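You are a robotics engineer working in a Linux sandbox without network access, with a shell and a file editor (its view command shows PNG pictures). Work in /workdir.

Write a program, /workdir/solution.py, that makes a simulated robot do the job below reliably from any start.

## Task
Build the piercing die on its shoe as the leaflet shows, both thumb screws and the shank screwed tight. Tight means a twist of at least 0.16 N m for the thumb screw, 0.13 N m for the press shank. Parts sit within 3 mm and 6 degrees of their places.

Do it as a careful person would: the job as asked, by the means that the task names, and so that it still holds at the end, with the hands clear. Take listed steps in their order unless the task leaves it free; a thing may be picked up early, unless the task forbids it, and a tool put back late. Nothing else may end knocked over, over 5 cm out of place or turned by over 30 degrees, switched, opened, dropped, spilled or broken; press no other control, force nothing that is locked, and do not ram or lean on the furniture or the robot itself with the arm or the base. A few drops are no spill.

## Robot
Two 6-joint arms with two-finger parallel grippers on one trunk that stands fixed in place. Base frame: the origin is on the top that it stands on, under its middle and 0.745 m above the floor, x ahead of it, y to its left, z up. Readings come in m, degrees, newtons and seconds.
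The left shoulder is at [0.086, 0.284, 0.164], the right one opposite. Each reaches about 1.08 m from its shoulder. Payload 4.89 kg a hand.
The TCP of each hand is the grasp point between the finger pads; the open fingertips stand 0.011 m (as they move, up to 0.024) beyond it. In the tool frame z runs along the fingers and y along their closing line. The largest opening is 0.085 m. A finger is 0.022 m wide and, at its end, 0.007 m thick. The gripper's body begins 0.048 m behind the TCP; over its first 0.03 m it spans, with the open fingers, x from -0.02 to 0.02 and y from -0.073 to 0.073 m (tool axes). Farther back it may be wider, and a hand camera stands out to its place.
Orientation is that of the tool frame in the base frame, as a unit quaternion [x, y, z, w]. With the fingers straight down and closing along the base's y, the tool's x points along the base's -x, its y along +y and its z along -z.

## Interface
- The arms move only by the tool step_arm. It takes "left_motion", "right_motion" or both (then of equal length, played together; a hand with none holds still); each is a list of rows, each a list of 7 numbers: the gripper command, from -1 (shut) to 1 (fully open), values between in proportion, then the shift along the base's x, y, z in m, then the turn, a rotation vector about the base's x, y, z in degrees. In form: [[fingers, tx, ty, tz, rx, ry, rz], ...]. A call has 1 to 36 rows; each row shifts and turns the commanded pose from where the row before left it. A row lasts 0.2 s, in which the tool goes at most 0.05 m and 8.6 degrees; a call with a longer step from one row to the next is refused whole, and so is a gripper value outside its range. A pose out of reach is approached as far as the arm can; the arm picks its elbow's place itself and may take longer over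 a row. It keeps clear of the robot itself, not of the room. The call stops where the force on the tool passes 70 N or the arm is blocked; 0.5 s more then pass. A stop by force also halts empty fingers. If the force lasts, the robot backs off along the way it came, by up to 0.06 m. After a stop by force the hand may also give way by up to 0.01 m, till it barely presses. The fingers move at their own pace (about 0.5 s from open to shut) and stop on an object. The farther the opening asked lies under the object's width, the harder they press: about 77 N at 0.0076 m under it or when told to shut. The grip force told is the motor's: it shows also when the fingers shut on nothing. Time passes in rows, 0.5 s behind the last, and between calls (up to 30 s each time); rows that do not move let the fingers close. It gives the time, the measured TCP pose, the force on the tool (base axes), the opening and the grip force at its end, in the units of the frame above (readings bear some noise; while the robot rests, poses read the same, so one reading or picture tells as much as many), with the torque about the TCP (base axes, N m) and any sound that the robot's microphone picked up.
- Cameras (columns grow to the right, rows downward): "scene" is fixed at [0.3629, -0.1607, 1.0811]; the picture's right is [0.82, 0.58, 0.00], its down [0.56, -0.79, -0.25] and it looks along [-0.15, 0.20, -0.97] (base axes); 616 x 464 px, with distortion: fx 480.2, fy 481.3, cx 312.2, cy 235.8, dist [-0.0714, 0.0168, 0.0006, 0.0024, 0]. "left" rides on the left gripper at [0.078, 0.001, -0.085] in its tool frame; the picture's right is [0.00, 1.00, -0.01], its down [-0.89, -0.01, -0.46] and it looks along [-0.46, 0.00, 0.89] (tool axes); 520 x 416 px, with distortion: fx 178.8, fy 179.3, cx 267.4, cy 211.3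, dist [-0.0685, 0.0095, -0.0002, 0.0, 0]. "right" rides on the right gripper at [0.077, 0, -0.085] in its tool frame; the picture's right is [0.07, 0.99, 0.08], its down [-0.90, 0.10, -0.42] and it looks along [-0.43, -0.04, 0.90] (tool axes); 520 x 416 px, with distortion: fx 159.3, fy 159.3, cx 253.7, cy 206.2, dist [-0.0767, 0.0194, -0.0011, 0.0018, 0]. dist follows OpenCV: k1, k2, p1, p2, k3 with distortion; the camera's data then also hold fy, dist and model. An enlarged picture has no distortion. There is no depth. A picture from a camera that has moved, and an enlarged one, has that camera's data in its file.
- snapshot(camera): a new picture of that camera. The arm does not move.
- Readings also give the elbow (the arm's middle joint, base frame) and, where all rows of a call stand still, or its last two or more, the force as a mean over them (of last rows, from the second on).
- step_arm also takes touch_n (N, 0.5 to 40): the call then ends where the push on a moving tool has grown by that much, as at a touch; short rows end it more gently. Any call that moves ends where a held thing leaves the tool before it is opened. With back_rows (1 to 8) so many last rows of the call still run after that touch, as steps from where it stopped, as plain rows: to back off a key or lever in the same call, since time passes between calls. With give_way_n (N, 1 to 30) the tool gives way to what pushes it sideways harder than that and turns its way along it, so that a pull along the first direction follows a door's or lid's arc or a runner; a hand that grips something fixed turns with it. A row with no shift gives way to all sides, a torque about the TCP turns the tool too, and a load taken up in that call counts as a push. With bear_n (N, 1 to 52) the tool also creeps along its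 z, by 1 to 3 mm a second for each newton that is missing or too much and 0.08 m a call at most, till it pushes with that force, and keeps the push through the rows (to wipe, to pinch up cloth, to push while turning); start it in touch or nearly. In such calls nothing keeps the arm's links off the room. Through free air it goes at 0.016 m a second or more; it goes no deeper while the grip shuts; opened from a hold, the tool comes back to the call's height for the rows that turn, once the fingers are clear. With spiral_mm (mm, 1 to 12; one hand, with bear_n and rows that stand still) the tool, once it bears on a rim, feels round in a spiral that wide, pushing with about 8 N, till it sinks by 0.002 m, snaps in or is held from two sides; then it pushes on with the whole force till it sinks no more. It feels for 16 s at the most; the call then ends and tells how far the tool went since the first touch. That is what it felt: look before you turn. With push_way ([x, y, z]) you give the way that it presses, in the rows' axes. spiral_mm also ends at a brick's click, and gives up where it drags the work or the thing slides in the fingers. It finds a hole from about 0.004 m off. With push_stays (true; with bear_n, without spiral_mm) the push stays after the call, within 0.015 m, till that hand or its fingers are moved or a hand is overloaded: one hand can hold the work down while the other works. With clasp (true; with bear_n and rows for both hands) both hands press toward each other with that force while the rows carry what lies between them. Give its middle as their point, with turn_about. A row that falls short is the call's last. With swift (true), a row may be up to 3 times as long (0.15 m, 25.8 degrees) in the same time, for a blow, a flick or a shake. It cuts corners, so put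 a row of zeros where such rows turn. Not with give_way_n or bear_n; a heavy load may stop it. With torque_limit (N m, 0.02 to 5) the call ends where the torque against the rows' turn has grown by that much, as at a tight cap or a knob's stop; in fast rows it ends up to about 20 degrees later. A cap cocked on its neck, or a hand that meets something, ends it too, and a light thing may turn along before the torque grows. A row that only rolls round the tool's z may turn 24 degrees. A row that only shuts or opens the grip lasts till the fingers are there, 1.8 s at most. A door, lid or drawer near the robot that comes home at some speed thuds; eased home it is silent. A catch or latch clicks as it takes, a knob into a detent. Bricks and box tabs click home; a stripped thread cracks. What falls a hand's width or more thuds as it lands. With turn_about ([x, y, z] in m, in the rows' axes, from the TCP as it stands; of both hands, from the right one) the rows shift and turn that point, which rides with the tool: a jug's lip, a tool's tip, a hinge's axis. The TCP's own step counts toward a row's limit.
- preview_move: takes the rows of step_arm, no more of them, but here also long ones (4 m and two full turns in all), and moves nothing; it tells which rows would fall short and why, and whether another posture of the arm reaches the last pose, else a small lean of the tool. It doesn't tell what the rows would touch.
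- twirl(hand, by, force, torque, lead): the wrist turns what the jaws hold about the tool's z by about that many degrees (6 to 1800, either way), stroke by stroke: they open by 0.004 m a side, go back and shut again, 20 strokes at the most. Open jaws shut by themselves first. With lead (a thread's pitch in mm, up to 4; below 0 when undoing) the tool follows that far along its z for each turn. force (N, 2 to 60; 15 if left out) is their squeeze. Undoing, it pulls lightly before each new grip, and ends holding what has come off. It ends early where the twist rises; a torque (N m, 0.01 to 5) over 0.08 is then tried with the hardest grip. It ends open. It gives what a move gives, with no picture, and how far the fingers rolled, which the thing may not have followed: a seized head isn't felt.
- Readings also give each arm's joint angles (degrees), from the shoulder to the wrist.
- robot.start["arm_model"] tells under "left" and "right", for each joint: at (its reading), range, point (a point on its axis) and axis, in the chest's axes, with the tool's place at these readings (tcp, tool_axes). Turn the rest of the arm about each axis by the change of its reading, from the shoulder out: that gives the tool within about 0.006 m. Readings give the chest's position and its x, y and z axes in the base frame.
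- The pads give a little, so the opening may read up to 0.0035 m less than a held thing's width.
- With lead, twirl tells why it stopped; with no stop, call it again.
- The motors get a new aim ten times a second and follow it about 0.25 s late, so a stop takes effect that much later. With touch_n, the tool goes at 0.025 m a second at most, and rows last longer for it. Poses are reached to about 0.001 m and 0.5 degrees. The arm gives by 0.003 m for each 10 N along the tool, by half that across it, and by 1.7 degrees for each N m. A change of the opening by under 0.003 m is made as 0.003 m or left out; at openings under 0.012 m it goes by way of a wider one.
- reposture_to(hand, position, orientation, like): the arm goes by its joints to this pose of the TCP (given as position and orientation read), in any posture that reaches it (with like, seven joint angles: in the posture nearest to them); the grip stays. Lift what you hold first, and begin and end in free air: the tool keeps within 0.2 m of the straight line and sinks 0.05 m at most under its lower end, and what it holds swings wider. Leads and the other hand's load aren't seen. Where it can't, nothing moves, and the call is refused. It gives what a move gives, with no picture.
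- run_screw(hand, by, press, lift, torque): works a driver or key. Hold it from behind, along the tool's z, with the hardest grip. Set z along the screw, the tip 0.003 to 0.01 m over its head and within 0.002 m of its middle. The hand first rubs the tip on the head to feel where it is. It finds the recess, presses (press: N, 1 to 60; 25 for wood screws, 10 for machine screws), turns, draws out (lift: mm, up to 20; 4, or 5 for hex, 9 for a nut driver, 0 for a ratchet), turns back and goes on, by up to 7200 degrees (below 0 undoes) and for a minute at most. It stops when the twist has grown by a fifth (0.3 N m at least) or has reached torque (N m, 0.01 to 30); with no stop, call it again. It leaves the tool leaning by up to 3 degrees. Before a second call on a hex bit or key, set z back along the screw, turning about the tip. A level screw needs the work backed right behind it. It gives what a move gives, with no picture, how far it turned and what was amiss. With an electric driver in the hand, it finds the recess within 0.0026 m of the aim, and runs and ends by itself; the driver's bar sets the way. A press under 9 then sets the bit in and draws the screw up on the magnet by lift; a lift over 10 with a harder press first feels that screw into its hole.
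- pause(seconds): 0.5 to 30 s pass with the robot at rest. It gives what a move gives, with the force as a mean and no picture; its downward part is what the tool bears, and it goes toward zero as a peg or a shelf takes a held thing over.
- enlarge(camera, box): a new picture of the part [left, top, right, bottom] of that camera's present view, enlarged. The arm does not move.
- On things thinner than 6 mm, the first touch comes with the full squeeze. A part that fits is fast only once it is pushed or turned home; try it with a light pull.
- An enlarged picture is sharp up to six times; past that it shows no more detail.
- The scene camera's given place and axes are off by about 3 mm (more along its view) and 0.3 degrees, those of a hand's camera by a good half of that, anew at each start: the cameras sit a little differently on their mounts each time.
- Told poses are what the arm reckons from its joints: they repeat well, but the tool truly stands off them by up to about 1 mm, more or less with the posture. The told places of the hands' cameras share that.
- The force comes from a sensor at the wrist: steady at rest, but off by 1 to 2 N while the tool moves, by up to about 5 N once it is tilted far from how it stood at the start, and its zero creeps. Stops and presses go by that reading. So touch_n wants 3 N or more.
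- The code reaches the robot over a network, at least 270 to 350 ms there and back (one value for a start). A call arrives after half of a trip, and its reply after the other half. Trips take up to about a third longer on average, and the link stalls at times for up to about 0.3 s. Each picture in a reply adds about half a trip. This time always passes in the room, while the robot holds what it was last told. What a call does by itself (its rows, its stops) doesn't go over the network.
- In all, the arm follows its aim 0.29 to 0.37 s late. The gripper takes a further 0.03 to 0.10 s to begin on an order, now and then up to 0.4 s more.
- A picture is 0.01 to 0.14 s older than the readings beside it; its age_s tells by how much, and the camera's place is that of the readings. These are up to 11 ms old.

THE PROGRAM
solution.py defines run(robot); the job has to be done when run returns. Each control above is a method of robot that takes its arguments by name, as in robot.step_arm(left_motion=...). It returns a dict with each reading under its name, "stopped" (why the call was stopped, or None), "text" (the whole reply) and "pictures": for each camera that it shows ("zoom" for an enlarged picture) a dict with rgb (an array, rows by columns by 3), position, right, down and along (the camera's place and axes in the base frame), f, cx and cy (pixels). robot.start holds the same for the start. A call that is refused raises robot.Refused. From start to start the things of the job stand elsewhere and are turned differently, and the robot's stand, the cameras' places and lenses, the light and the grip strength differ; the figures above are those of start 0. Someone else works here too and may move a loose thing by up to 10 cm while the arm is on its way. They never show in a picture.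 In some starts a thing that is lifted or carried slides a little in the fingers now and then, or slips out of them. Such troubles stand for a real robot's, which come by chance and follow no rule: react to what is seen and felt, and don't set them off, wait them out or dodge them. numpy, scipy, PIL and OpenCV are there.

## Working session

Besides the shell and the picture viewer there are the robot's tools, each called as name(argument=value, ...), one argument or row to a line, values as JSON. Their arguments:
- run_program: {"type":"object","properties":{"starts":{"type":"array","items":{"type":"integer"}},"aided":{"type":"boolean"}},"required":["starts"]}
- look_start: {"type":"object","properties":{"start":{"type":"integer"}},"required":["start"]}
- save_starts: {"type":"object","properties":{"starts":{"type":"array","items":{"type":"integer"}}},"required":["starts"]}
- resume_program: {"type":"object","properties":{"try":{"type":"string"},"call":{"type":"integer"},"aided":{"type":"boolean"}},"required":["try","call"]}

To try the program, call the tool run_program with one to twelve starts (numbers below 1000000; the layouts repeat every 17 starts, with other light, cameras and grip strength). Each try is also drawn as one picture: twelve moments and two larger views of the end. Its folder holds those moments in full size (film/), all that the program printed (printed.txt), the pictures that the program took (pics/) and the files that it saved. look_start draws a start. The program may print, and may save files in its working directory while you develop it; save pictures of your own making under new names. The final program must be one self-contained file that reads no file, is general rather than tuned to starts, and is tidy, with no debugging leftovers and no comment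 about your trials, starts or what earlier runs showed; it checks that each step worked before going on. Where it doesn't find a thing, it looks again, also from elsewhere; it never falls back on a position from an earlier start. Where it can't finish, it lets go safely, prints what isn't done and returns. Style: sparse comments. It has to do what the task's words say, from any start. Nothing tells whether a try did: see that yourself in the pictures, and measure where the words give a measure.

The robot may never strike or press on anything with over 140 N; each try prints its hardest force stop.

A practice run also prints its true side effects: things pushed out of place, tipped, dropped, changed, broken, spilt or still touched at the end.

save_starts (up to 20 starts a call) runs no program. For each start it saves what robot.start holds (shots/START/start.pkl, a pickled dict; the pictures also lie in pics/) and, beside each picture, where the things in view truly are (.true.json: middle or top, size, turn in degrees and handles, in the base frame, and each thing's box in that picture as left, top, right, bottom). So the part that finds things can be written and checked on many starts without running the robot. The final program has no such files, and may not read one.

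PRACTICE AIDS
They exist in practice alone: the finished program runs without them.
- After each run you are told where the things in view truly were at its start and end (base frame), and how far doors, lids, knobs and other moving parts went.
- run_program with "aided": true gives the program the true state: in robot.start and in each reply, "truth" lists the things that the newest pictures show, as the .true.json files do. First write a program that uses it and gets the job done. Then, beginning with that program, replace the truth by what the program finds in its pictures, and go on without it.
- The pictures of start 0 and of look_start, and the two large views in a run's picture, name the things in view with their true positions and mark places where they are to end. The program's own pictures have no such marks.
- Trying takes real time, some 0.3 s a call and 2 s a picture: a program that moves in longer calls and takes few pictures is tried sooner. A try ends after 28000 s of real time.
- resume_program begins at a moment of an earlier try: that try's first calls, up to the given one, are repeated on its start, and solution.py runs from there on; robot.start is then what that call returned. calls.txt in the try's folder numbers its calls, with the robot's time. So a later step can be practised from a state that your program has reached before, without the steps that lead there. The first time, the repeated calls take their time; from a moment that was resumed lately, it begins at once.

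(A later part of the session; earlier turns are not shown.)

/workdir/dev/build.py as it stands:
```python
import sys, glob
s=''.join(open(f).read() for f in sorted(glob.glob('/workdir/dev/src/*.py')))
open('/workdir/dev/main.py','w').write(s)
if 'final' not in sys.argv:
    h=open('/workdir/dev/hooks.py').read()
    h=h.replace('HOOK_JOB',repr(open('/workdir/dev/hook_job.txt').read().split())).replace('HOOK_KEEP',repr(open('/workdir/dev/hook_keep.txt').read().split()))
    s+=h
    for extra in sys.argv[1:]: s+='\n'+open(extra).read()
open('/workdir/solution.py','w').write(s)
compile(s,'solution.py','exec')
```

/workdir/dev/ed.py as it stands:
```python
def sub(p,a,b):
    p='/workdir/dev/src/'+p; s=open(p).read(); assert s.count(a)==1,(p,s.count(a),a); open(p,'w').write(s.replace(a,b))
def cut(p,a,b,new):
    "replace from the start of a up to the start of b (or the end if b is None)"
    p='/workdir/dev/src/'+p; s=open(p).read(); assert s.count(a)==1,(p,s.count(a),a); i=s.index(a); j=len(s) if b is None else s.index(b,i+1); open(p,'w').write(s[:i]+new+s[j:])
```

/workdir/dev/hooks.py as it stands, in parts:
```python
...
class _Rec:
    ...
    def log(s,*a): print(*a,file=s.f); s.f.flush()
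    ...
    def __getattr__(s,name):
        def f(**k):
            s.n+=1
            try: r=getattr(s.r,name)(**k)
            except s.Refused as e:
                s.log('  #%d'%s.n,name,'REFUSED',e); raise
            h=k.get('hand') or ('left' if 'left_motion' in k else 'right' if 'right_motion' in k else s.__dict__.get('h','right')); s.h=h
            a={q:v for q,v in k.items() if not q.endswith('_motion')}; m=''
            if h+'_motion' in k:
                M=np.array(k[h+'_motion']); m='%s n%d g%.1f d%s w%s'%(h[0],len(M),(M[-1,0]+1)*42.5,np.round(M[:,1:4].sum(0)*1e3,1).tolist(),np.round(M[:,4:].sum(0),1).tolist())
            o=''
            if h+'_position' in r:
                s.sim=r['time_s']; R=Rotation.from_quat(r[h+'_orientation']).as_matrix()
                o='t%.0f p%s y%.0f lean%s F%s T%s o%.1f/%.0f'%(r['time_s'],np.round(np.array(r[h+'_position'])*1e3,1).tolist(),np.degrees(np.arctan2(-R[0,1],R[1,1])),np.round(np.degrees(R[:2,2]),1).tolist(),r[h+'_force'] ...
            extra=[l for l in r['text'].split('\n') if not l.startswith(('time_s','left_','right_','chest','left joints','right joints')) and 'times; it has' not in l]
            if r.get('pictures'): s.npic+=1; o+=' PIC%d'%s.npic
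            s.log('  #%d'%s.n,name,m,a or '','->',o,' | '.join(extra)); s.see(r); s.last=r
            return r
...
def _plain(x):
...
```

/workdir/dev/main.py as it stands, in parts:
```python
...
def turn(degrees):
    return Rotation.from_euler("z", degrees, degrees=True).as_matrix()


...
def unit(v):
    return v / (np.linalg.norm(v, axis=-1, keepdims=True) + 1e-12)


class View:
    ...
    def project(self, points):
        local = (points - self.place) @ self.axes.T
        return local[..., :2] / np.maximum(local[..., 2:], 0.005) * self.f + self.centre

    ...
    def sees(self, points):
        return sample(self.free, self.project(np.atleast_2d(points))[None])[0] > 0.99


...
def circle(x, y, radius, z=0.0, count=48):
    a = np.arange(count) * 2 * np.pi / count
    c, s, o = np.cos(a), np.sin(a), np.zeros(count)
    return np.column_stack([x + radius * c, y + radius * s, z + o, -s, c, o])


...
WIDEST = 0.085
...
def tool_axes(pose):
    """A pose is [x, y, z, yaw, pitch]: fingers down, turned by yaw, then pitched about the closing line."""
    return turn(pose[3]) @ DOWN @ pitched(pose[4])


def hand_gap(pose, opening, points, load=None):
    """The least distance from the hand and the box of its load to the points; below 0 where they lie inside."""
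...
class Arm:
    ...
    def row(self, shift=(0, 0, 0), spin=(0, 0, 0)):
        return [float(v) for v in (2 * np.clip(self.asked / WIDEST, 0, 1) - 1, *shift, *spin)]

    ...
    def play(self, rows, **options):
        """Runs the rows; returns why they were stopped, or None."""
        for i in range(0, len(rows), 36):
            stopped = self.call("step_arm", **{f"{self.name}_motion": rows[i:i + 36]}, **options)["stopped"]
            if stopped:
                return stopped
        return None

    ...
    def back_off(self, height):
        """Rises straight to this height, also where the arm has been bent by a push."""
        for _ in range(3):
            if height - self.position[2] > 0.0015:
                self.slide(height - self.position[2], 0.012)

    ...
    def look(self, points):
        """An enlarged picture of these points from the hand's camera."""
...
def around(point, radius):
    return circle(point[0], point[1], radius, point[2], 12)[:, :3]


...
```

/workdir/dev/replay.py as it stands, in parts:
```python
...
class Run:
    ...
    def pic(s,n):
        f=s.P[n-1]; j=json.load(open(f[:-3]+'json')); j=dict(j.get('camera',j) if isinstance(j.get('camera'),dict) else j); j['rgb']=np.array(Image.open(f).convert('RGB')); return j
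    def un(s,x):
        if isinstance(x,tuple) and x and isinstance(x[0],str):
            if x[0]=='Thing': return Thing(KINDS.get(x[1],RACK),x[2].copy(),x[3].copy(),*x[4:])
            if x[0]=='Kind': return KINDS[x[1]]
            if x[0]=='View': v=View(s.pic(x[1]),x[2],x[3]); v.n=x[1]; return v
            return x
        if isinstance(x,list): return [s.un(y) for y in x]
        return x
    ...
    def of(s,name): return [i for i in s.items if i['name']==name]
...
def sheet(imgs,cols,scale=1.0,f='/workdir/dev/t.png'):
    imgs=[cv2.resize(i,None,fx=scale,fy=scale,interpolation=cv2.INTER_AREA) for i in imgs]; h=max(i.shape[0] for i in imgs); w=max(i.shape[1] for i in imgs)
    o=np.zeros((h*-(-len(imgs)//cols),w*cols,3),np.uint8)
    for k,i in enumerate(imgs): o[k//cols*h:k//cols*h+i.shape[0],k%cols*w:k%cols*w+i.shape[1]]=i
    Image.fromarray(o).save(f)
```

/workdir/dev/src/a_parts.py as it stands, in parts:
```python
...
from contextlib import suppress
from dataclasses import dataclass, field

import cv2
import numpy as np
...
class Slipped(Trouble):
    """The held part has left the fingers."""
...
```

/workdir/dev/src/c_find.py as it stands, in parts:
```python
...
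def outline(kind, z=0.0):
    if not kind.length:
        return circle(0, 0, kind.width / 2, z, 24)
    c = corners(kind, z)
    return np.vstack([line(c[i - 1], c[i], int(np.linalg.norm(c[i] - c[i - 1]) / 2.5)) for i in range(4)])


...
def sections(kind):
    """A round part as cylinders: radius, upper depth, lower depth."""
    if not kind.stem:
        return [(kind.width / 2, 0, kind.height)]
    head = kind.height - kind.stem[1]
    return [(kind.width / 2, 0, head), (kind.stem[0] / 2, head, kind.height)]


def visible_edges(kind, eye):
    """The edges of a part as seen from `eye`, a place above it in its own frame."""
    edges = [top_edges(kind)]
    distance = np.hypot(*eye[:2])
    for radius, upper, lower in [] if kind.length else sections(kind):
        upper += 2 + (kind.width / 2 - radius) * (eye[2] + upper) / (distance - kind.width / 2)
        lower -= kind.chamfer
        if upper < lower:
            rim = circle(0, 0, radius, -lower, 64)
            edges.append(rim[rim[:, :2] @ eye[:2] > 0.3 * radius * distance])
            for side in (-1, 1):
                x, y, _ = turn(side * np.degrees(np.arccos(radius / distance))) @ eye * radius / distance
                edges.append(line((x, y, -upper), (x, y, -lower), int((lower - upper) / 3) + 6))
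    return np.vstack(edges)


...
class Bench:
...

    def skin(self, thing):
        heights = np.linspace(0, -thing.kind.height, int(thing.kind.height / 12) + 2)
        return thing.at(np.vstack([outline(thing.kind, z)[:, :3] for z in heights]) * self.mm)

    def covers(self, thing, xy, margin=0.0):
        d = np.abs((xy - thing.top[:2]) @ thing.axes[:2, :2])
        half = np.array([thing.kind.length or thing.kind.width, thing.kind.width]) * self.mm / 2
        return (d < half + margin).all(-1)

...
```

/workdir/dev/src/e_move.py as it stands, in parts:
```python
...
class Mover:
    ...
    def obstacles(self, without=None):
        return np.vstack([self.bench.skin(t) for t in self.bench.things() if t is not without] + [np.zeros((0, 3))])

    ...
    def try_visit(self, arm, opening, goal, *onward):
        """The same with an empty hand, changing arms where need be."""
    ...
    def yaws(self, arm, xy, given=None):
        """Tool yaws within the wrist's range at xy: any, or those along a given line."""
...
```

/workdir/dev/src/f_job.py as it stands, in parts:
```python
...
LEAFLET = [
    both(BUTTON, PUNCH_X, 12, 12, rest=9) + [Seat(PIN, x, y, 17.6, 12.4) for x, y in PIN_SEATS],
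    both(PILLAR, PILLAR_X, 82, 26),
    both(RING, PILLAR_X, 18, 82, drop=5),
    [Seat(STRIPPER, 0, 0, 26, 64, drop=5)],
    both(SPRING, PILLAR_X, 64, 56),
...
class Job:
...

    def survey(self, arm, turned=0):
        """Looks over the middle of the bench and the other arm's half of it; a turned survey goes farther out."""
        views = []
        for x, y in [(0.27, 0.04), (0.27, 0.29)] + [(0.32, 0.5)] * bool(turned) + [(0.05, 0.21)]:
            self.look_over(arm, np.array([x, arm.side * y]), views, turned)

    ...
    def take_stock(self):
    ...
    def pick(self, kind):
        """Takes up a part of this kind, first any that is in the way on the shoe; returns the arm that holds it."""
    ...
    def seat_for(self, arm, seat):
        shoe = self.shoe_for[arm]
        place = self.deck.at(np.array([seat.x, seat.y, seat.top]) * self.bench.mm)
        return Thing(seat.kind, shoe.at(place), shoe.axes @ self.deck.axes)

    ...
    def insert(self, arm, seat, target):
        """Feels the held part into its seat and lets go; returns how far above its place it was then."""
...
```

run_program(
  starts=[122,123,125,126,127,128,129,130,132,134],
)

```text
start 122: the program ran to its end; ended at 1779 s after 725 calls; force stops 0; side effects: none; picture: runs/020_start122/film.png
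truly, at the start (base frame, m): guide pillar middle [0.277, -0.294, 0.05], turned 135.0 degrees; die button middle [0.242, -0.104, 0.006], turned 132.0 degrees; spacer ring middle [0.317, -0.106, 0.003], turned 81.0 degrees; die spring middle [0.118, 0.239, 0.012], turned 95.0 degrees; piercing punch middle [0.212, 0.209, 0.029], turned 103.0 degrees; guide pillar middle [0.262, -0.24, 0.05], turned -79.0 degrees; die button middle [0.216, 0.131, 0.006], turned 103.0 degrees; spacer ring middle [0.306, 0.096, 0.003], turned 100.0 degrees; die spring middle [0.076, 0.273, 0.012], turned 76.0 degrees; piercing punch middle [0.259, 0.206, 0.029], turned -140.0 degrees; gauge pin middle [0.247, -0.187, 0.014], turned 120.0 degrees; gauge pin middle [0.307, -0.227, 0.014], turned -69.0 degrees; gauge pin middle [0.292, -0.174, 0.014], turned 176.0 degrees; stripper plate middle [0.1, -0.221, 0.017], turned -66.0 degrees; punch plate middle [0.035, -0.237, 0.018], turned 112.0 degrees; top plate middle [0.042, 0.178, 0.001], turned 91.0 degrees
truly, at the end (base frame, m): guide pillar middle [0.148, -0.057, 0.05], turned 126.0 degrees; spacer ring middle [0.144, 0.07, 0.033], turned 75.0 degrees; guide pillar middle [0.144, 0.069, 0.051], turned -77.0 degrees; spacer ring middle [0.148, -0.057, 0.033], turned 32.0 degrees; piercing punch middle [0.147, -0.016, 0.073], turned 57.0 degrees; gauge pin middle [0.182, -0.032, 0.026], turned -168.0 degrees; gauge pin middle [0.11, 0.005, 0.026], turned -85.0 degrees; gauge pin middle [0.18, 0.048, 0.026], turned 161.0 degrees; stripper plate middle [0.146, 0.007, 0.045], turned -88.0 degrees; punch plate middle [0.146, 0.007, 0.089], turned 92.0 degrees; top plate middle [0.146, 0.007, 0.1], turned -88.0 degrees; thumb screw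 middle [0.147, -0.036, 0.106], turned 179.0 degrees; thumb screw middle [0.145, 0.05, 0.106], turned 72.0 degrees; press shank middle [0.146, 0.007, 0.122], turned 123.0 degrees
The die is built and screwed tight.

start 123: the program ran to its end; ended at 1653 s after 684 calls; force stops 0; side effects: none; picture: runs/020_start123/film.png
truly, at the start (base frame, m): guide pillar middle [0.243, -0.244, 0.053], turned -38.0 degrees; die button middle [0.278, -0.064, 0.007], turned 98.0 degrees; spacer ring middle [0.231, 0.062, 0.004], turned 54.0 degrees; die spring middle [0.146, 0.241, 0.014], turned 102.0 degrees; piercing punch middle [0.267, 0.198, 0.031], turned 99.0 degrees; guide pillar middle [0.241, -0.185, 0.053], turned 135.0 degrees; die button middle [0.292, 0.017, 0.007], turned 110.0 degrees; spacer ring middle [0.265, -0.017, 0.004], turned 107.0 degrees; piercing punch middle [0.316, 0.194, 0.031], turned 120.0 degrees; gauge pin middle [0.239, -0.127, 0.016], turned -151.0 degrees; gauge pin middle [0.289, -0.184, 0.016], turned 62.0 degrees; gauge pin middle [0.288, -0.126, 0.016], turned -15.0 degrees; stripper plate middle [0.017, -0.192, 0.019], turned -108.0 degrees; punch plate middle [0.125, -0.171, 0.02], turned 82.0 degrees; top plate middle [0.045, 0.18, 0.002], turned 75.0 degrees; thumb screw middle [0.272, 0.256, 0.02], turned 33.0 degrees
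truly, at the end (base frame, m): guide pillar middle [0.143, -0.039, 0.054], turned -35.0 degrees; die button middle [0.144, 0.003, 0.026], turned 128.0 degrees; spacer ring middle [0.147, 0.093, 0.035], turned -21.0 degrees; piercing punch middle [0.145, 0.052, 0.077], turned 32.0 degrees; guide pillar middle [0.147, 0.093, 0.053], turned 144.0 degrees; die button middle [0.146, 0.051, 0.026], turned 138.0 degrees; spacer ring middle [0.143, -0.039, 0.035], turned 95.0 degrees; die spring middle [0.147, 0.093, 0.07], turned 38.0 degrees; piercing punch middle [0.144, 0.003, 0.077], turned -126.0 degrees; gauge pin middle [0.183, 0.068, 0.028], turned -62.0 degrees; gauge pin middle [0.181, -0.015, 0.028], turned 73.0 degrees; gauge pin middle [0.108, 0.028, 0.028], turned 166.0 degrees; stripper plate middle [0.145, 0.027, 0.048], turned 88.0 degrees; punch plate middle [0.145, 0.027, 0.093], turned 88.0 degrees; top plate middle [0.145, 0.027, 0.105], turned 89.0 degrees; thumb screw middle [0.143, -0.017, 0.112], turned -115.0 degrees
The die is built and screwed tight.

start 125: the program ran to its end; ended at 1686 s after 692 calls; force stops 0; side effects: none; picture: runs/020_start125/film.png
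truly, at the start (base frame, m): guide pillar middle [0.304, -0.282, 0.054], turned -140.0 degrees; die button middle [0.353, 0.109, 0.007], turned 122.0 degrees; spacer ring middle [0.369, -0.067, 0.004], turned 142.0 degrees; die spring middle [0.175, 0.196, 0.014], turned 102.0 degrees; piercing punch middle [0.265, 0.191, 0.031], turned -142.0 degrees; guide pillar middle [0.296, -0.224, 0.054], turned -42.0 degrees; die button middle [0.328, 0.0, 0.007], turned 90.0 degrees; spacer ring middle [0.308, 0.078, 0.004], turned 69.0 degrees; die spring middle [0.157, 0.264, 0.014], turned 86.0 degrees; piercing punch middle [0.313, 0.187, 0.031], turned 121.0 degrees; gauge pin middle [0.289, -0.166, 0.016], turned 168.0 degrees; gauge pin middle [0.345, -0.218, 0.016], turned -60.0 degrees; gauge pin middle [0.338, -0.16, 0.016], turned -114.0 degrees; stripper plate middle [0.129, -0.173, 0.017], turned 142.0 degrees; punch plate middle [0.057, -0.243, 0.018], turned -62.0 degrees; top plate middle [0.047, 0.254, 0.002], turned 52.0 degrees
truly, at the end (base frame, m): guide pillar middle [0.184, 0.091, 0.054], turned -118.0 degrees; die button middle [0.195, 0.0, 0.026], turned 95.0 degrees; spacer ring middle [0.185, 0.091, 0.035], turned 130.0 degrees; piercing punch middle [0.189, 0.049, 0.078], turned -117.0 degrees; guide pillar middle [0.2, -0.041, 0.054], turned -27.0 degrees; die button middle [0.19, 0.049, 0.026], turned 81.0 degrees; spacer ring middle [0.2, -0.041, 0.035], turned 8.0 degrees; die spring middle [0.185, 0.091, 0.07], turned 76.0 degrees; piercing punch middle [0.195, 0.0, 0.078], turned 153.0 degrees; gauge pin middle [0.224, 0.071, 0.028], turned -100.0 degrees; gauge pin middle [0.234, -0.012, 0.028], turned -57.0 degrees; gauge pin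 middle [0.155, 0.021, 0.028], turned -169.0 degrees; stripper plate middle [0.192, 0.025, 0.048], turned 96.0 degrees; punch plate middle [0.192, 0.025, 0.094], turned -83.0 degrees; top plate middle [0.192, 0.025, 0.106], turned 97.0 degrees; thumb screw middle [0.198, -0.02, 0.113], turned 54.0 degrees
The die is built and screwed tight.

start 126: the program ran to its end; ended at 1097 s after 524 calls; force stops 0; side effects: none; picture: runs/020_start126/film.png
truly, at the start (base frame, m): guide pillar middle [0.255, -0.29, 0.049], turned -94.0 degrees; die button middle [0.262, -0.076, 0.002], turned 116.0 degrees; spacer ring middle [0.317, -0.028, -0.001], turned 84.0 degrees; die spring middle [0.142, 0.166, 0.009], turned 111.0 degrees; piercing punch middle [0.235, 0.24, 0.027], turned 90.0 degrees; guide pillar middle [0.248, -0.231, 0.049], turned 95.0 degrees; die button middle [0.291, 0.035, 0.002], turned 61.0 degrees; spacer ring middle [0.281, -0.008, -0.001], turned 101.0 degrees; die spring middle [0.133, 0.297, 0.009], turned 87.0 degrees; piercing punch middle [0.284, 0.243, 0.027], turned -76.0 degrees; gauge pin middle [0.241, -0.173, 0.011], turned -1.0 degrees; gauge pin middle [0.297, -0.225, 0.011], turned 81.0 degrees; gauge pin middle [0.29, -0.167, 0.011], turned -134.0 degrees; stripper plate middle [0.062, -0.144, 0.014], turned -85.0 degrees; punch plate middle [-0.02, -0.156, 0.015], turned -88.0 degrees; top plate middle [0.047, 0.161, -0.003], turned 136.0 degrees
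truly, at the end (base frame, m): guide pillar middle [0.145, 0.052, 0.049], turned -86.0 degrees; die spring middle [0.157, -0.082, 0.066], turned 102.0 degrees; piercing punch middle [0.235, 0.24, 0.027], turned 90.0 degrees; guide pillar middle [0.157, -0.081, 0.049], turned 94.0 degrees; spacer ring middle [0.144, 0.052, 0.031], turned 80.0 degrees; die spring middle [0.11, 0.296, 0.005], turned 101.0 degrees; piercing punch middle [0.284, 0.243, 0.027], turned -76.0 degrees; gauge pin middle [0.184, 0.031, 0.024], turned 87.0 degrees; gauge pin middle [0.192, -0.053, 0.024], turned -89.0 degrees; gauge pin middle [0.114, -0.018, 0.024], turned 47.0 degrees; stripper plate middle [0.151, -0.015, 0.043], turned -85.0 degrees; punch plate middle [-0.02, -0.156, 0.015], turned -88.0 degrees; top plate middle [0.047, 0.161, -0.003], turned 136.0 degrees; thumb screw middle [0.232, 0.299, 0.016], turned -89.0 degrees; thumb screw middle [0.281, 0.302, 0.016], turned -158.0 degrees; press shank middle [0.253, 0.359, 0.029], turned -112.0 degrees
Trying again: the die spring slipped out of the fingers.
Trying again: no die spring was found.
Trying again: no die spring was found.
Stopped: no die spring was found.
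Not done: 1 x die spring, 1 x punch plate, 2 x piercing punch, 1 x top plate, 2 x thumb screw, 1 x press shank.

start 127: the program ran to its end; ended at 1769 s after 752 calls; force stops 0; side effects: none; picture: runs/020_start127/film.png
truly, at the start (base frame, m): guide pillar middle [0.241, -0.289, 0.05], turned 128.0 degrees; die button middle [0.309, -0.023, 0.006], turned 112.0 degrees; spacer ring middle [0.26, 0.08, 0.003], turned 66.0 degrees; die spring middle [0.09, 0.182, 0.012], turned 127.0 degrees; piercing punch middle [0.221, 0.246, 0.029], turned 99.0 degrees; guide pillar middle [0.238, -0.233, 0.05], turned -25.0 degrees; die button middle [0.305, -0.087, 0.006], turned 109.0 degrees; spacer ring middle [0.214, 0.137, 0.003], turned 81.0 degrees; die spring middle [0.015, 0.252, 0.012], turned 105.0 degrees; piercing punch middle [0.268, 0.247, 0.029], turned -92.0 degrees; gauge pin middle [0.235, -0.177, 0.014], turned -6.0 degrees; gauge pin middle [0.285, -0.231, 0.014], turned -142.0 degrees; gauge pin middle [0.281, -0.175, 0.014], turned -75.0 degrees; stripper plate middle [0.063, -0.256, 0.019], turned -46.0 degrees; punch plate middle [0.123, -0.195, 0.02], turned -43.0 degrees; top plate middle [-0.07, 0.239, 0.001], turned 49.0 degrees
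truly, at the end (base frame, m): guide pillar middle [0.128, 0.079, 0.05], turned 129.0 degrees; die button middle [0.132, 0.04, 0.024], turned 129.0 degrees; spacer ring middle [0.14, -0.047, 0.033], turned 52.0 degrees; die spring middle [0.14, -0.047, 0.066], turned 121.0 degrees; guide pillar middle [0.139, -0.047, 0.05], turned -29.0 degrees; piercing punch middle [0.136, -0.007, 0.073], turned 106.0 degrees; gauge pin middle [0.173, -0.02, 0.026], turned 27.0 degrees; gauge pin middle [0.165, 0.06, 0.026], turned -145.0 degrees; gauge pin middle [0.098, 0.013, 0.026], turned 107.0 degrees; stripper plate middle [0.134, 0.016, 0.045], turned -84.0 degrees; punch plate middle [0.134, 0.016, 0.089], turned -86.0 degrees; top plate middle [0.133, 0.017, 0.1], turned -85.0 degrees; thumb screw middle [0.137, -0.027, 0.107], turned -170.0 degrees; thumb screw middle [0.13, 0.059, 0.107], turned 140.0 degrees; press shank middle [0.133, 0.017, 0.122], turned -130.0 degrees
The die is built and screwed tight.

start 128: the program ran to its end; ended at 1569 s after 692 calls; force stops 0; side effects: none; picture: runs/020_start128/film.png
truly, at the start (base frame, m): guide pillar middle [0.214, -0.4, 0.053], turned -8.0 degrees; die button middle [0.344, 0.006, 0.009], turned 64.0 degrees; spacer ring middle [0.29, -0.04, 0.006], turned 107.0 degrees; die spring middle [0.142, 0.128, 0.015], turned 47.0 degrees; piercing punch middle [0.305, 0.195, 0.032], turned -72.0 degrees; guide pillar middle [0.216, -0.344, 0.053], turned 136.0 degrees; die button middle [0.349, 0.049, 0.009], turned 119.0 degrees; spacer ring middle [0.349, -0.075, 0.006], turned 85.0 degrees; die spring middle [0.194, 0.267, 0.015], turned 108.0 degrees; piercing punch middle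 [0.351, 0.195, 0.032], turned -161.0 degrees; gauge pin middle [0.219, -0.289, 0.017], turned -33.0 degrees; gauge pin middle [0.263, -0.346, 0.017], turned 141.0 degrees; gauge pin middle [0.265, -0.291, 0.017], turned 157.0 degrees; stripper plate middle [0.059, -0.227, 0.02], turned 103.0 degrees; punch plate middle [0.135, -0.173, 0.021], turned -45.0 degrees; top plate middle [0.102, 0.241, 0.004], turned 89.0 degrees
truly, at the end (base frame, m): guide pillar middle [0.2, 0.043, 0.053], turned 101.0 degrees; die button middle [0.2, 0.003, 0.027], turned 50.0 degrees; spacer ring middle [0.201, 0.043, 0.035], turned 59.0 degrees; die spring middle [0.2, -0.082, 0.069], turned 34.0 degrees; piercing punch middle [0.201, -0.043, 0.076], turned -56.0 degrees; guide pillar middle [0.2, -0.082, 0.053], turned -169.0 degrees; die button middle [0.2, -0.043, 0.027], turned 117.0 degrees; spacer ring middle [0.2, -0.082, 0.035], turned 30.0 degrees; die spring middle [0.201, 0.044, 0.069], turned 94.0 degrees; piercing punch middle [0.201, 0.004, 0.076], turned -146.0 degrees; gauge pin middle [0.235, -0.059, 0.029], turned 58.0 degrees; gauge pin middle [0.165, -0.02, 0.029], turned 137.0 degrees; gauge pin middle [0.235, 0.02, 0.029], turned 163.0 degrees; stripper plate middle [0.2, -0.019, 0.047], turned 90.0 degrees; punch plate middle [0.201, -0.02, 0.091], turned -90.0 degrees; top plate middle [0.2, -0.02, 0.102], turned 90.0 degrees
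Trying again: the punch plate slipped out of the fingers.
The die is built and screwed tight.

start 129: the program ran to its end; ended at 1583 s after 716 calls; force stops 0; side effects: none; picture: runs/020_start129/film.png
truly, at the start (base frame, m): guide pillar middle [0.243, -0.262, 0.054], turned 163.0 degrees; die button middle [0.293, 0.204, 0.009], turned 81.0 degrees; spacer ring middle [0.243, 0.157, 0.007], turned 63.0 degrees; die spring middle [0.051, 0.16, 0.016], turned 64.0 degrees; piercing punch middle [0.249, 0.336, 0.033], turned -109.0 degrees; guide pillar middle [0.231, -0.208, 0.054], turned 128.0 degrees; die button middle [0.302, 0.118, 0.009], turned 75.0 degrees; spacer ring middle [0.256, 0.064, 0.007], turned 85.0 degrees; die spring middle [0.241, 0.249, 0.016], turned 60.0 degrees; piercing punch middle [0.293, 0.351, 0.033], turned 19.0 degrees; gauge pin middle [0.22, -0.154, 0.018], turned -106.0 degrees; gauge pin middle [0.277, -0.199, 0.018], turned 83.0 degrees; gauge pin middle [0.265, -0.144, 0.018], turned 68.0 degrees; stripper plate middle [0.053, -0.204, 0.021], turned 107.0 degrees; punch plate middle [0.114, -0.186, 0.022], turned 109.0 degrees; top plate middle [0.057, 0.27, 0.005], turned 142.0 degrees
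truly, at the end (base frame, m): guide pillar middle [0.15, 0.053, 0.054], turned 172.0 degrees; die button middle [0.147, 0.093, 0.028], turned 48.0 degrees; spacer ring middle [0.141, 0.179, 0.036], turned 36.0 degrees; die spring middle [0.142, 0.179, 0.07], turned 45.0 degrees; piercing punch middle [0.147, 0.092, 0.077], turned -165.0 degrees; guide pillar middle [0.141, 0.179, 0.054], turned 150.0 degrees; die button middle [0.144, 0.139, 0.028], turned 68.0 degrees; spacer ring middle [0.149, 0.053, 0.036], turned 31.0 degrees; die spring middle [0.149, 0.053, 0.07], turned 15.0 degrees; piercing punch middle [0.144, 0.139, 0.077], turned -30.0 degrees; gauge pin middle [0.183, 0.078, 0.03], turned -24.0 degrees; gauge pin middle [0.11, 0.113, 0.03], turned -114.0 degrees; gauge pin middle [0.178, 0.158, 0.03], turned 57.0 degrees; stripper plate middle [0.145, 0.116, 0.048], turned 93.0 degrees; punch plate middle [0.146, 0.116, 0.092], turned 94.0 degrees; top plate middle [0.145, 0.116, 0.103], turned -86.0 degrees
The die is built and screwed tight.

start 130: the program ran to its end; ended at 1017 s after 460 calls; force stops 0; side effects: none; picture: runs/020_start130/film.png
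truly, at the start (base frame, m): guide pillar middle [0.206, -0.287, 0.058], turned -138.0 degrees; die button middle [0.324, -0.057, 0.011], turned 90.0 degrees; spacer ring middle [0.279, -0.018, 0.009], turned 93.0 degrees; die spring middle [0.18, 0.17, 0.018], turned 106.0 degrees; piercing punch middle [0.245, 0.196, 0.035], turned 149.0 degrees; guide pillar middle [0.195, -0.23, 0.058], turned 157.0 degrees; die button middle [0.072, 0.298, 0.011], turned 145.0 degrees; spacer ring middle [0.33, 0.145, 0.009], turned 88.0 degrees; die spring middle [0.332, -0.001, 0.018], turned 98.0 degrees; piercing punch middle [0.291, 0.211, 0.035], turned 161.0 degrees; gauge pin middle [0.184, -0.174, 0.02], turned 178.0 degrees; gauge pin middle [0.242, -0.221, 0.02], turned -34.0 degrees; gauge pin middle [0.231, -0.164, 0.02], turned 68.0 degrees; stripper plate middle [0.024, -0.156, 0.025], turned -77.0 degrees; punch plate middle [0.097, -0.143, 0.026], turned 102.0 degrees; top plate middle [0.043, 0.217, 0.007], turned 90.0 degrees
truly, at the end (base frame, m): guide pillar middle [0.213, -0.289, 0.058], turned -135.0 degrees; die button middle [0.164, -0.002, 0.031], turned 78.0 degrees; spacer ring middle [0.279, -0.018, 0.009], turned 93.0 degrees; die spring middle [0.18, 0.17, 0.018], turned 106.0 degrees; piercing punch middle [0.245, 0.196, 0.035], turned 149.0 degrees; guide pillar middle [0.195, -0.23, 0.058], turned 157.0 degrees; die button middle [0.159, 0.047, 0.031], turned 108.0 degrees; spacer ring middle [0.33, 0.145, 0.009], turned 88.0 degrees; die spring middle [0.332, -0.001, 0.018], turned 98.0 degrees; piercing punch middle [0.291, 0.211, 0.035], turned 161.0 degrees; gauge pin middle [0.193, 0.068, 0.033], turned -37.0 degrees; gauge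 pin middle [0.233, -0.062, 0.006], turned -2.0 degrees; gauge pin middle [0.125, 0.018, 0.032], turned -118.0 degrees; stripper plate middle [0.024, -0.156, 0.025], turned -77.0 degrees; punch plate middle [0.097, -0.143, 0.026], turned 102.0 degrees; top plate middle [0.043, 0.217, 0.007], turned 90.0 degrees
Trying again: the gauge pin slipped out of the fingers.
Trying again: no gauge pin was found.
Trying again: no gauge pin was found.
Trying again: no gauge pin was found.
Stopped: no gauge pin was found.
Not done: 1 x gauge pin, 2 x guide pillar, 2 x spacer ring, 1 x stripper plate, 2 x die spring, 1 x punch plate, 2 x piercing punch, 1 x top plate, 2 x thumb screw, 1 x press shank.

start 132: the program ran to its end; ended at 1813 s after 733 calls; force stops 0; side effects: none; picture: runs/020_start132/film.png
truly, at the start (base frame, m): guide pillar middle [0.21, -0.227, 0.051], turned 163.0 degrees; die button middle [0.309, 0.083, 0.006], turned 94.0 degrees; spacer ring middle [0.258, -0.03, 0.004], turned 107.0 degrees; die spring middle [0.05, 0.109, 0.013], turned 93.0 degrees; piercing punch middle [0.203, 0.245, 0.03], turned 134.0 degrees; guide pillar middle [0.207, -0.171, 0.051], turned -19.0 degrees; die button middle [0.258, 0.095, 0.006], turned 101.0 degrees; spacer ring middle [0.307, 0.004, 0.004], turned 59.0 degrees; die spring middle [0.006, 0.162, 0.013], turned 97.0 degrees; piercing punch middle [0.25, 0.247, 0.03], turned -119.0 degrees; gauge pin middle [0.204, -0.115, 0.015], turned 151.0 degrees; gauge pin middle [0.254, -0.168, 0.015], turned -177.0 degrees; gauge pin middle [0.251, -0.112, 0.015], turned -109.0 degrees; stripper plate middle [0.022, -0.201, 0.019], turned -99.0 degrees; punch plate middle [-0.062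, -0.177, 0.02], turned -89.0 degrees; top plate middle [0.007, 0.265, 0.002], turned 75.0 degrees
truly, at the end (base frame, m): guide pillar middle [0.14, -0.047, 0.051], turned 170.0 degrees; die button middle [0.138, 0.04, 0.025], turned 100.0 degrees; guide pillar middle [0.136, 0.08, 0.051], turned -9.0 degrees; gauge pin middle [0.175, -0.022, 0.027], turned -117.0 degrees; gauge pin middle [0.173, 0.058, 0.027], turned -18.0 degrees; gauge pin middle [0.103, 0.016, 0.027], turned 80.0 degrees; stripper plate middle [0.138, 0.017, 0.046], turned -88.0 degrees; punch plate middle [0.138, 0.017, 0.09], turned -89.0 degrees; top plate middle [0.138, 0.017, 0.101], turned 92.0 degrees; thumb screw middle [0.139, -0.026, 0.108], turned -11.0 degrees; thumb screw middle [0.137, 0.06, 0.108], turned 179.0 degrees; press shank middle [0.138, 0.017, 0.123], turned 60.0 degrees
The die is built and screwed tight.

start 134: the program ran to its end; ended at 714 s after 434 calls; force stops 0; side effects: none; picture: runs/020_start134/film.png
truly, at the start (base frame, m): guide pillar middle [0.229, -0.289, 0.059], turned 120.0 degrees; die button middle [0.176, 0.299, 0.011], turned 69.0 degrees; spacer ring middle [0.273, -0.048, 0.008], turned 46.0 degrees; die spring middle [0.059, 0.211, 0.018], turned 91.0 degrees; piercing punch middle [0.253, 0.268, 0.036], turned 48.0 degrees; guide pillar middle [0.235, -0.229, 0.059], turned 121.0 degrees; die button middle [0.225, -0.017, 0.011], turned 96.0 degrees; spacer ring middle [0.341, -0.005, 0.008], turned 66.0 degrees; die spring middle [0.257, 0.069, 0.018], turned 125.0 degrees; piercing punch middle [0.302, 0.273, 0.036], turned -99.0 degrees; gauge pin middle [0.241, -0.17, 0.02], turned -6.0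 degrees; gauge pin middle [0.285, -0.235, 0.02], turned -137.0 degrees; gauge pin middle [0.291, -0.175, 0.02], turned -76.0 degrees; stripper plate middle [-0.01, -0.214, 0.022], turned -117.0 degrees; punch plate middle [0.078, -0.211, 0.023], turned 68.0 degrees; top plate middle [-0.001, 0.222, 0.006], turned 86.0 degrees
truly, at the end (base frame, m): guide pillar middle [0.229, -0.289, 0.059], turned 120.0 degrees; die button middle [0.158, -0.009, 0.031], turned 26.0 degrees; spacer ring middle [0.273, -0.048, 0.008], turned 46.0 degrees; die spring middle [0.059, 0.211, 0.018], turned 91.0 degrees; piercing punch middle [0.253, 0.268, 0.036], turned 48.0 degrees; guide pillar middle [0.235, -0.229, 0.059], turned 121.0 degrees; die button middle [0.225, -0.017, 0.011], turned 96.0 degrees; spacer ring middle [0.341, -0.005, 0.008], turned 66.0 degrees; die spring middle [0.257, 0.069, 0.018], turned 125.0 degrees; piercing punch middle [0.302, 0.273, 0.036], turned -99.0 degrees; gauge pin middle [0.241, -0.17, 0.02], turned -6.0 degrees; gauge pin middle [0.285, -0.235, 0.02], turned -137.0 degrees; gauge pin middle [0.291, -0.175, 0.02], turned -76.0 degrees; stripper plate middle [-0.01, -0.214, 0.022], turned -117.0 degrees; punch plate middle [0.078, -0.211, 0.023], turned 68.0 degrees; top plate middle [-0.001, 0.222, 0.006], turned 86.0 degrees
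Trying again: no die button could be picked up.
Trying again: no die button could be picked up.
Trying again: no die button could be picked up.
Stopped: no die button could be picked up.
Not done: 1 x die button, 3 x gauge pin, 2 x guide pillar, 2 x spacer ring, 1 x stripper plate, 2 x die spring, 1 x punch plate, 2 x piercing punch, 1 x top plate, 2 x thumb screw, 1 x press shank.
```

```bash
cd /workdir
for s in 126 128 130; do echo == $s; n=$(grep -n "slipped" runs/020_start$s/log.txt | head -1 | cut -d: -f1); sed -n "$((n-8)),$((n))p" runs/020_start$s/log.txt | sed 's/, /,/g' | cut -c1-330; done; grep SLID runs/020*/log.txt | cut -c1-220; echo; grep -A14 "> pick" runs/020_start134/log.txt | sed -n 17,40p | sed 's/, /,/g' | cut -c1-220
```

```text
== 126
  #322 step_arm r n11 g43.4 d[0.0,0.0,-31.0] w[0.0,0.0,0.0] {'touch_n': 6} -> t632 p[132.8,297.3,27.6] y124 lean[-0.0,-0.3] F[-0.6,0.3,0.5] T[-0.03,-0.09,0.0] o43.7/0 
  #323 step_arm r n2 g22.4 d[0.0,0.0,0.0] w[0.0,0.0,0.0]  -> t634 p[132.8,297.3,27.9] y124 lean[-0.1,-0.2] F[-1.4,-0.5,1.1] T[0.1,-0.2,0.0] o29.9/34 
< close_on True
  #324 step_arm r n6 g22.4 d[0.0,0.0,35.0] w[0.0,0.0,0.0]  -> t636 p[132.8,296.9,62.7] y124 lean[-0.0,-0.3] F[-0.1,0.4,-1.1] T[-0.06,-0.02,-0.01] o29.9/34 
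< pick right
> insert right seat(die spring 68.4 0) <die spring [145.0,52.0,84.7] yaw95.3 up[0.0,0.0,1.0]> [real 578]
  #325 preview_move r n12 g22.4 d[12.3,-244.6,22.1] w[0.2,-0.1,-60.0]  ->  every row is in reach
  #326 step_arm r n12 g22.4 d[12.3,-244.6,105.0] w[0.2,-0.1,-60.0]  -> t638 p[133.8,290.9,155.6] y122 lean[-0.0,0.2] F[-0.7,-0.1,0.5] T[0.01,-0.1,-0.01] o22.3/0 stopped in row 4 (right hand): the held thing left the tool; the commanded pose is now the measured one
! insert TROUBLE the die spring slipped out of the fingers
== 128
  #342 step_arm l n8 g52.2 d[0.0,0.0,-21.7] w[0.0,0.0,0.0] {'touch_n': 6} -> t670 p[136.0,-173.1,34.2] y-45 lean[0.2,-0.2] F[-0.5,0.3,0.7] T[-0.05,-0.09,0.0] o52.8/0 
  #343 step_arm l n2 g31.2 d[0.0,0.0,0.0] w[0.0,0.0,0.0]  -> t671 p[135.9,-173.2,34.5] y-45 lean[0.2,-0.2] F[-1.1,0.1,1.8] T[-0.04,-0.11,-0.01] o40.5/33 
< close_on True
  #344 step_arm l n6 g31.2 d[0.0,0.0,35.0] w[0.0,0.0,0.0]  -> t673 p[135.8,-172.6,68.7] y-45 lean[0.1,-0.0] F[-0.4,0.2,-3.8] T[-0.02,-0.06,-0.03] o40.5/33 
< pick left
> insert left seat(punch plate 0 0) <punch plate [200.5,-19.5,95.7] yaw90.3 up[0.0,0.0,1.0]> [real 608]
  #345 preview_move l n9 g31.2 d[64.7,152.9,36.2] w[-0.2,-0.0,-45.1]  ->  every row is in reach
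  #346 step_arm l n9 g31.2 d[64.7,152.9,80.8] w[-0.2,-0.0,-45.1]  -> t675 p[169.1,-110.7,149.1] y-63 lean[-0.1,-0.6] F[-0.1,0.2,0.0] T[-0.02,-0.02,-0.01] o31.6/0 stopped in row 5 (left hand): the held thing left the tool; the commanded pose is now the measured one
! insert TROUBLE the punch plate slipped out of the fingers
== 130
  #185 step_arm r n8 g24.6 d[0.0,0.0,-21.8] w[0.0,0.0,0.0] {'touch_n': 6} -> t385 p[246.2,-219.6,46.5] y18 lean[-9.7,-2.7] F[0.5,0.3,0.9] T[-0.03,0.05,0.03] o24.9/0 
  #186 step_arm r n2 g3.6 d[0.0,0.0,0.0] w[0.0,0.0,0.0]  -> t387 p[246.1,-219.6,46.6] y18 lean[-9.7,-2.7] F[0.4,0.0,0.9] T[0.0,0.06,0.04] o12.3/49 
< close_on True
  #187 step_arm r n6 g3.6 d[0.0,0.0,35.0] w[0.0,0.0,0.0]  -> t389 p[245.6,-219.8,81.5] y18 lean[-9.7,-2.7] F[0.7,-0.1,-0.5] T[0.02,0.11,0.01] o12.3/49 
< pick right
> insert right seat(gauge pin 43.4 -38.2) <gauge pin [193.6,68.1,48.0] yaw96.3 up[0.0,0.0,1.0]> [real 375]
  #188 preview_move r n24 g3.6 d[-55.6,287.3,-21.7] w[-0.4,-0.1,171.5]  ->  every row is in reach
  #189 step_arm r n24 g3.6 d[-55.6,287.3,18.3] w[-0.4,-0.1,171.5]  -> t394 p[223.7,4.1,97.5] y152 lean[8.9,-4.6] F[0.5,0.4,0.0] T[-0.03,0.05,0.02] o4.0/0 stopped in row 19 (right hand): the held thing left the tool; the commanded pose is now the measured one
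! insert TROUBLE the gauge pin slipped out of the fingers
runs/020_start123/log.txt:SLID <spacer ring [-0.2, 0.0, 13.2] yaw180.0 up[-0.003, -0.0, -1.0]> -> <spacer ring [0.4, 0.0, 17.4] yaw180.0 up[-0.003, 0.0, -1.0]>
runs/020_start125/log.txt:SLID <punch plate [-0.2, 0.0, 7.6] yaw180.0 up[-0.001, 0.0, -1.0]> -> <punch plate [-0.3, 0.0, 11.8] yaw180.0 up[-0.011, 0.0, -1.0]>
runs/020_start125/log.txt:SLID <press shank [0.5, -0.0, 6.6] yaw180.0 up[-0.004, -0.0, -1.0]> -> <press shank [-0.0, 0.0, 10.2] yaw180.0 up[-0.0, 0.0, -1.0]>
runs/020_start128/log.txt:SLID <punch plate [0.2, 0.0, 10.0] yaw180.0 up[-0.004, 0.0, -1.0]> -> <punch plate [-0.4, 0.0, 15.2] yaw180.0 up[0.01, 0.0, -1.0]>

> pick die button [real 234]
> hover_over [<die button [225.3,-17.2,23.2] yaw0.0 up[0.0,0.0,1.0]>] [real 234]
  #110 preview_move r n7 g34.0 d[67.6,-8.2,-61.6] w[-0.2,-0.4,32.1]  ->  every row is in reach
  #111 step_arm r n7 g34.0 d[67.6,-8.2,-24.6] w[-0.2,-0.4,32.1]  -> t246 p[225.7,-17.4,72.2] y90 lean[-0.1,0.1] F[-0.3,0.5,0.2] T[-0.09,-0.04,0.0] o34.0/0 
< hover_over [<die button [225.3,-17.2,23.2] yaw0.0 up[0.0,0.0,1.0]>,right,[ 0.2253 -0.0172  0.0349 89.7675  0.    ]]
  #112 enlarge  {'camera': 'right','box': [214,188,328,279]} ->  PIC20 
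> find_near [PIC20] <die button [225.3,-17.2,23.2] yaw0.0 up[0.0,0.0,1.0]> 0.006 0.0001 [real 238]
< find_near <die button [225.0,-16.9,23.2] yaw0.0 up[0.0,0.0,1.0]>
> notice PIC20 [ 0.225  -0.0169] 0.05 [real 238]
< notice False
> close_on right <die button [225.0,-16.9,23.2] yaw0.0 up[0.0,0.0,1.0]> [ 0.225  -0.0169  0.0349 89.7675  0.    ] [real 238]
  #113 step_arm r n2 g34.0 d[-0.7,0.5,-17.3] w[-0.1,-0.1,-0.2]  -> t248 p[225.1,-16.8,54.2] y90 lean[0.3,-0.2] F[-0.5,0.8,0.1] T[-0.11,-0.08,0.01] o34.0/0 
  #114 step_arm r n7 g34.0 d[0.0,0.0,-19.3] w[0.0,0.0,0.0] {'touch_n': 6} -> t249 p[225.3,-16.6,53.9] y90 lean[0.2,-0.1] F[-0.3,1.0,1.0] T[-0.09,-0.06,-0.01] o34.0/0 stopped in row 3 (right hand): the force on the tool c
  #115 step_arm r n2 g34.0 d[0.0,0.0,18.3] w[0.0,0.0,0.0]  -> t251 p[225.1,-16.7,72.0] y90 lean[0.2,-0.1] F[-0.2,0.5,-0.4] T[-0.08,-0.04,-0.01] o34.0/0 
< close_on False
--
> pick die button [real 342]
> hover_over [<die button [225.4,-17.0,23.2] yaw0.0 up[0.0,0.0,1.0]>] [real 342]
  #188 preview_move r n6 g34.0 d[0.4,-29.4,-195.0] w[0.0,-0.2,-0.4]  ->  every row is in reach
  #189 step_arm r n6 g34.0 d[0.4,-29.4,-158.0] w[0.0,-0.2,-0.4]  -> t360 p[225.6,-16.9,71.9] y90 lean[-0.2,0.0] F[-0.3,0.8,0.3] T[-0.11,-0.06,-0.01] o34.3/0 
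< hover_over [<die button [225.4,-17.0,23.2] yaw0.0 up[0.0,0.0,1.0]>,right,[ 0.2254 -0.017   0.0349 89.7694  0.    ]]
  #190 enlarge  {'camera': 'right','box': [214,188,328,279]} ->  PIC36 
> find_near [PIC36] <die button [225.4,-17.0,23.2] yaw0.0 up[0.0,0.0,1.0]> 0.006 0.0001 [real 345]
< find_near <die button [225.0,-17.0,23.2] yaw0.0 up[0.0,0.0,1.0]>
```

```bash
cd /workdir; cat > /tmp/v.py <<'E'
exec(open('/workdir/dev/replay.py').read())
ims=[]
for name,c,n0 in (('020_start126',(0.11,0.296,0.005),326),('020_start130',(0.233,-0.062,0.006),189),('020_start128',(0.15,-0.15,0.02),346)):
    R=Run(name); c=np.array(c); k=0
    for it in R.of('update'):
        if it['call']>n0 and k<4:
            v=R.un(it['args'][0][-1])
            if v.sees(around(c,0.03)).all():
                p=v.project(c); h=60 if '128' not in name else 150; M=np.array([[120/h,0,120-p[0]*120/h],[0,120/h,120-p[1]*120/h]])
                ims.append(cv2.warpAffine(R.pic(v.n)['rgb'],M,(240,240),flags=cv2.INTER_CUBIC)); k+=1
sheet(ims,4,1)
E
python3 /tmp/v.py; for f in runs/020*/log.txt runs/015*/log.txt; do echo -n "$(echo $f | cut -d/ -f2): "; grep -B1 "< close_on True" $f | grep -o "/[0-9]* *$" | tr -d '/ ' | sort -n | sed -n '1p;$p' | tr '\n' ' '; done
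```

```text
020_start122: 56 74 020_start123: 59 94 020_start125: 31 46 020_start126: 26 34 020_start127: 47 71 020_start128: 29 37 020_start129: 44 66 020_start130: 48 71 020_start132: 64 98 020_start134: 53 53 015_start22: 60 79 015_start27: 015_start29: 40 58 015_start30: 36 50 015_start31: 55 80 015_start32: 41 62 015_start33: 52 78 015_start34: 51 74 015_start35: 53 81 015_start36: 50 74 
```

View /workdir/dev/t.png

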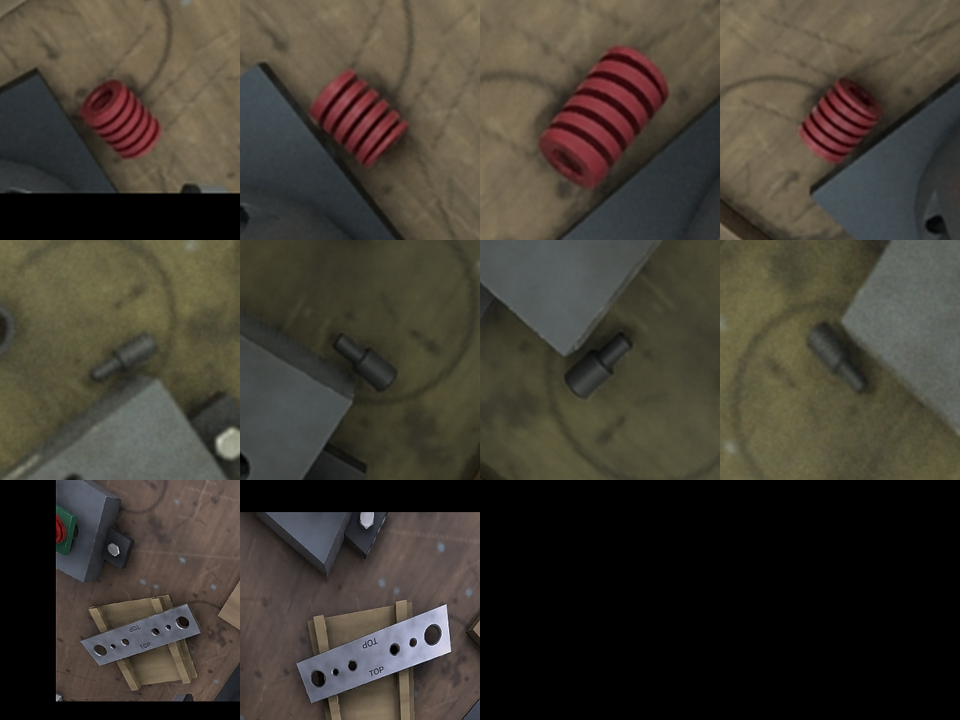

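```bash
cd /workdir
cat > /tmp/e3.py <<'E'
exec(open('/workdir/dev/ed.py').read())
cut('c_find.py','    def skin(self','    def covers','''    def skin(self, thing):
        return thing.at(surface(thing.kind) * self.mm)

''')
sub('c_find.py','''def visible_edges(kind, eye):''','''@cache
def surface(kind):
    """Points on a part's sides and top, too close together for a finger to pass between."""
    def spaced(low, high, step):
        return np.linspace(low, high, int((high - low) / step) + 2)

    if not kind.length:
        return np.vstack([circle(0, 0, radius, -depth, 24)[:, :3] for radius, upper, lower in sections(kind)
                          for depth in spaced(upper, lower, 12)])
    x, y = kind.length / 2, kind.width / 2
    top = [(a, b, 0) for a in spaced(-x, x, 8) for b in spaced(-y, y, 8)]
    return np.vstack([top] + [outline(kind, -depth)[:, :3] for depth in spaced(0, kind.height, 12)])


def visible_edges(kind, eye):''')
sub('a_parts.py','from dataclasses import dataclass, field\n','from dataclasses import dataclass, field\nfrom functools import cache\n')
sub('f_job.py','''    def survey(self''','''    def views_of(self, point, radius, rise):
        """Pictures of the place about a point from up to three sides, all by one hand."""
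        mover, xy, views = self.mover, point[:2], []
        points, fixtures = mover.obstacles(), mover.fixtures()
        for arm in sorted(mover.arms, key=lambda arm: 0.25 * (arm in mover.folded) - arm.side * xy[1]):
            views, (yaws, centre) = [], mover.yaws(arm, xy)
            for short, yaw in product((0, 0.04, 0.08, 0.13), sorted(yaws[::3], key=lambda yaw: abs(yaw - centre))):
                pose = np.r_[xy + short * unit((0.3, 0) - xy) + 0.025 * turn(yaw)[:2, 0], point[2] + rise, yaw, 0]
                while hand_gap(pose, WIDEST, points) < 0.02:
                    pose[2] += 0.01
                eye = pose[:3] + tool_axes(pose) @ arm.eye
                new = len(views) < 3 and all(np.linalg.norm((eye - view.place)[:2]) > 0.07 for view in views)
                if new and hand_gap(pose, WIDEST, fixtures) > 0.03 and mover.try_visit(arm, WIDEST, pose):
                    views.append(arm.look(around(point, radius)))
            if len(views) > 1:
                break
        return views

    def survey(self''')
sub('a_parts.py','from functools import cache\n','from functools import cache\nfrom itertools import product\n')
E
python3 /tmp/e3.py; cat > dev/drop.py <<'E'
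def _drops(self):
    self.take_stock(); b=self.bench; rng=np.random.default_rng(int(b.mm*1e9))
    seats=[s for step in LEAFLET for s in step]; follow=Arm.follow; known=[]
    for i in rng.permutation(len(seats))[:14]:
        seat=seats[i]
        def dropping(arm,poses):
            rows=arm.rows(poses); k=rng.integers(0,len(rows)); arm.held=None; arm.asked=arm.opening+0.012
            arm.play(rows[:k]+[[arm.row()[0]]+r[1:] for r in rows[k:k+2]]+[arm.row()]*10); raise Slipped('x')
        try:
            arm=self.pick(seat.kind); Arm.follow=dropping
            self.insert(arm,seat,self.seat_for(arm,seat))
        except Slipped: pass
        except Trouble as e: _R.log('SKIP',e); continue
        finally: Arm.follow=follow
        at=arm.position; arm.back_off(0.2)
        wide=self.views_of(np.r_[at[:2],b.level+0.015],0.16,0.2)
        def new(T): return [t for t in T if t['name']==seat.kind.name and not any(u.kind is seat.kind and np.linalg.norm(u.top[:2]-t['centre'][:2])<0.006 for u in b.loose) and not any(np.linalg.norm(np.subtract(t['centre'],c))<0.004 for c in known)]
        T=new(_R.last['truth']) or new(self.robot.snapshot(camera='scene')['truth']); close=[]
        if T:
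            close=self.views_of(np.array(T[0]['centre']),max(seat.kind.length,seat.kind.height)*b.mm/2+0.025,0.12) if T[0]['centre'][2]>-0.02 else []
            T=sorted(new(_R.last['truth']) or T,key=lambda t:np.linalg.norm(np.subtract(t['centre'],T[0]['centre']))); known.append(T[0]['centre'])
        _R.log('DROP',seat.kind.name,at,T[:1])
        _R.items.append(dict(name='drop',call=_R.n,kind=seat.kind.name,at=at,wide=_plain(wide),close=_plain(close),bench=_plain(vars(b)),truth=T[:1],others=list(known)))
Job.build=_drops
E
sed -i "s/if r.get('pictures'): s.npic+=1/if 'zoom' in (r.get('pictures') or {}): s.npic+=1/" dev/hooks.py; python3 dev/build.py dev/drop.py
```

```text
(no output)
```

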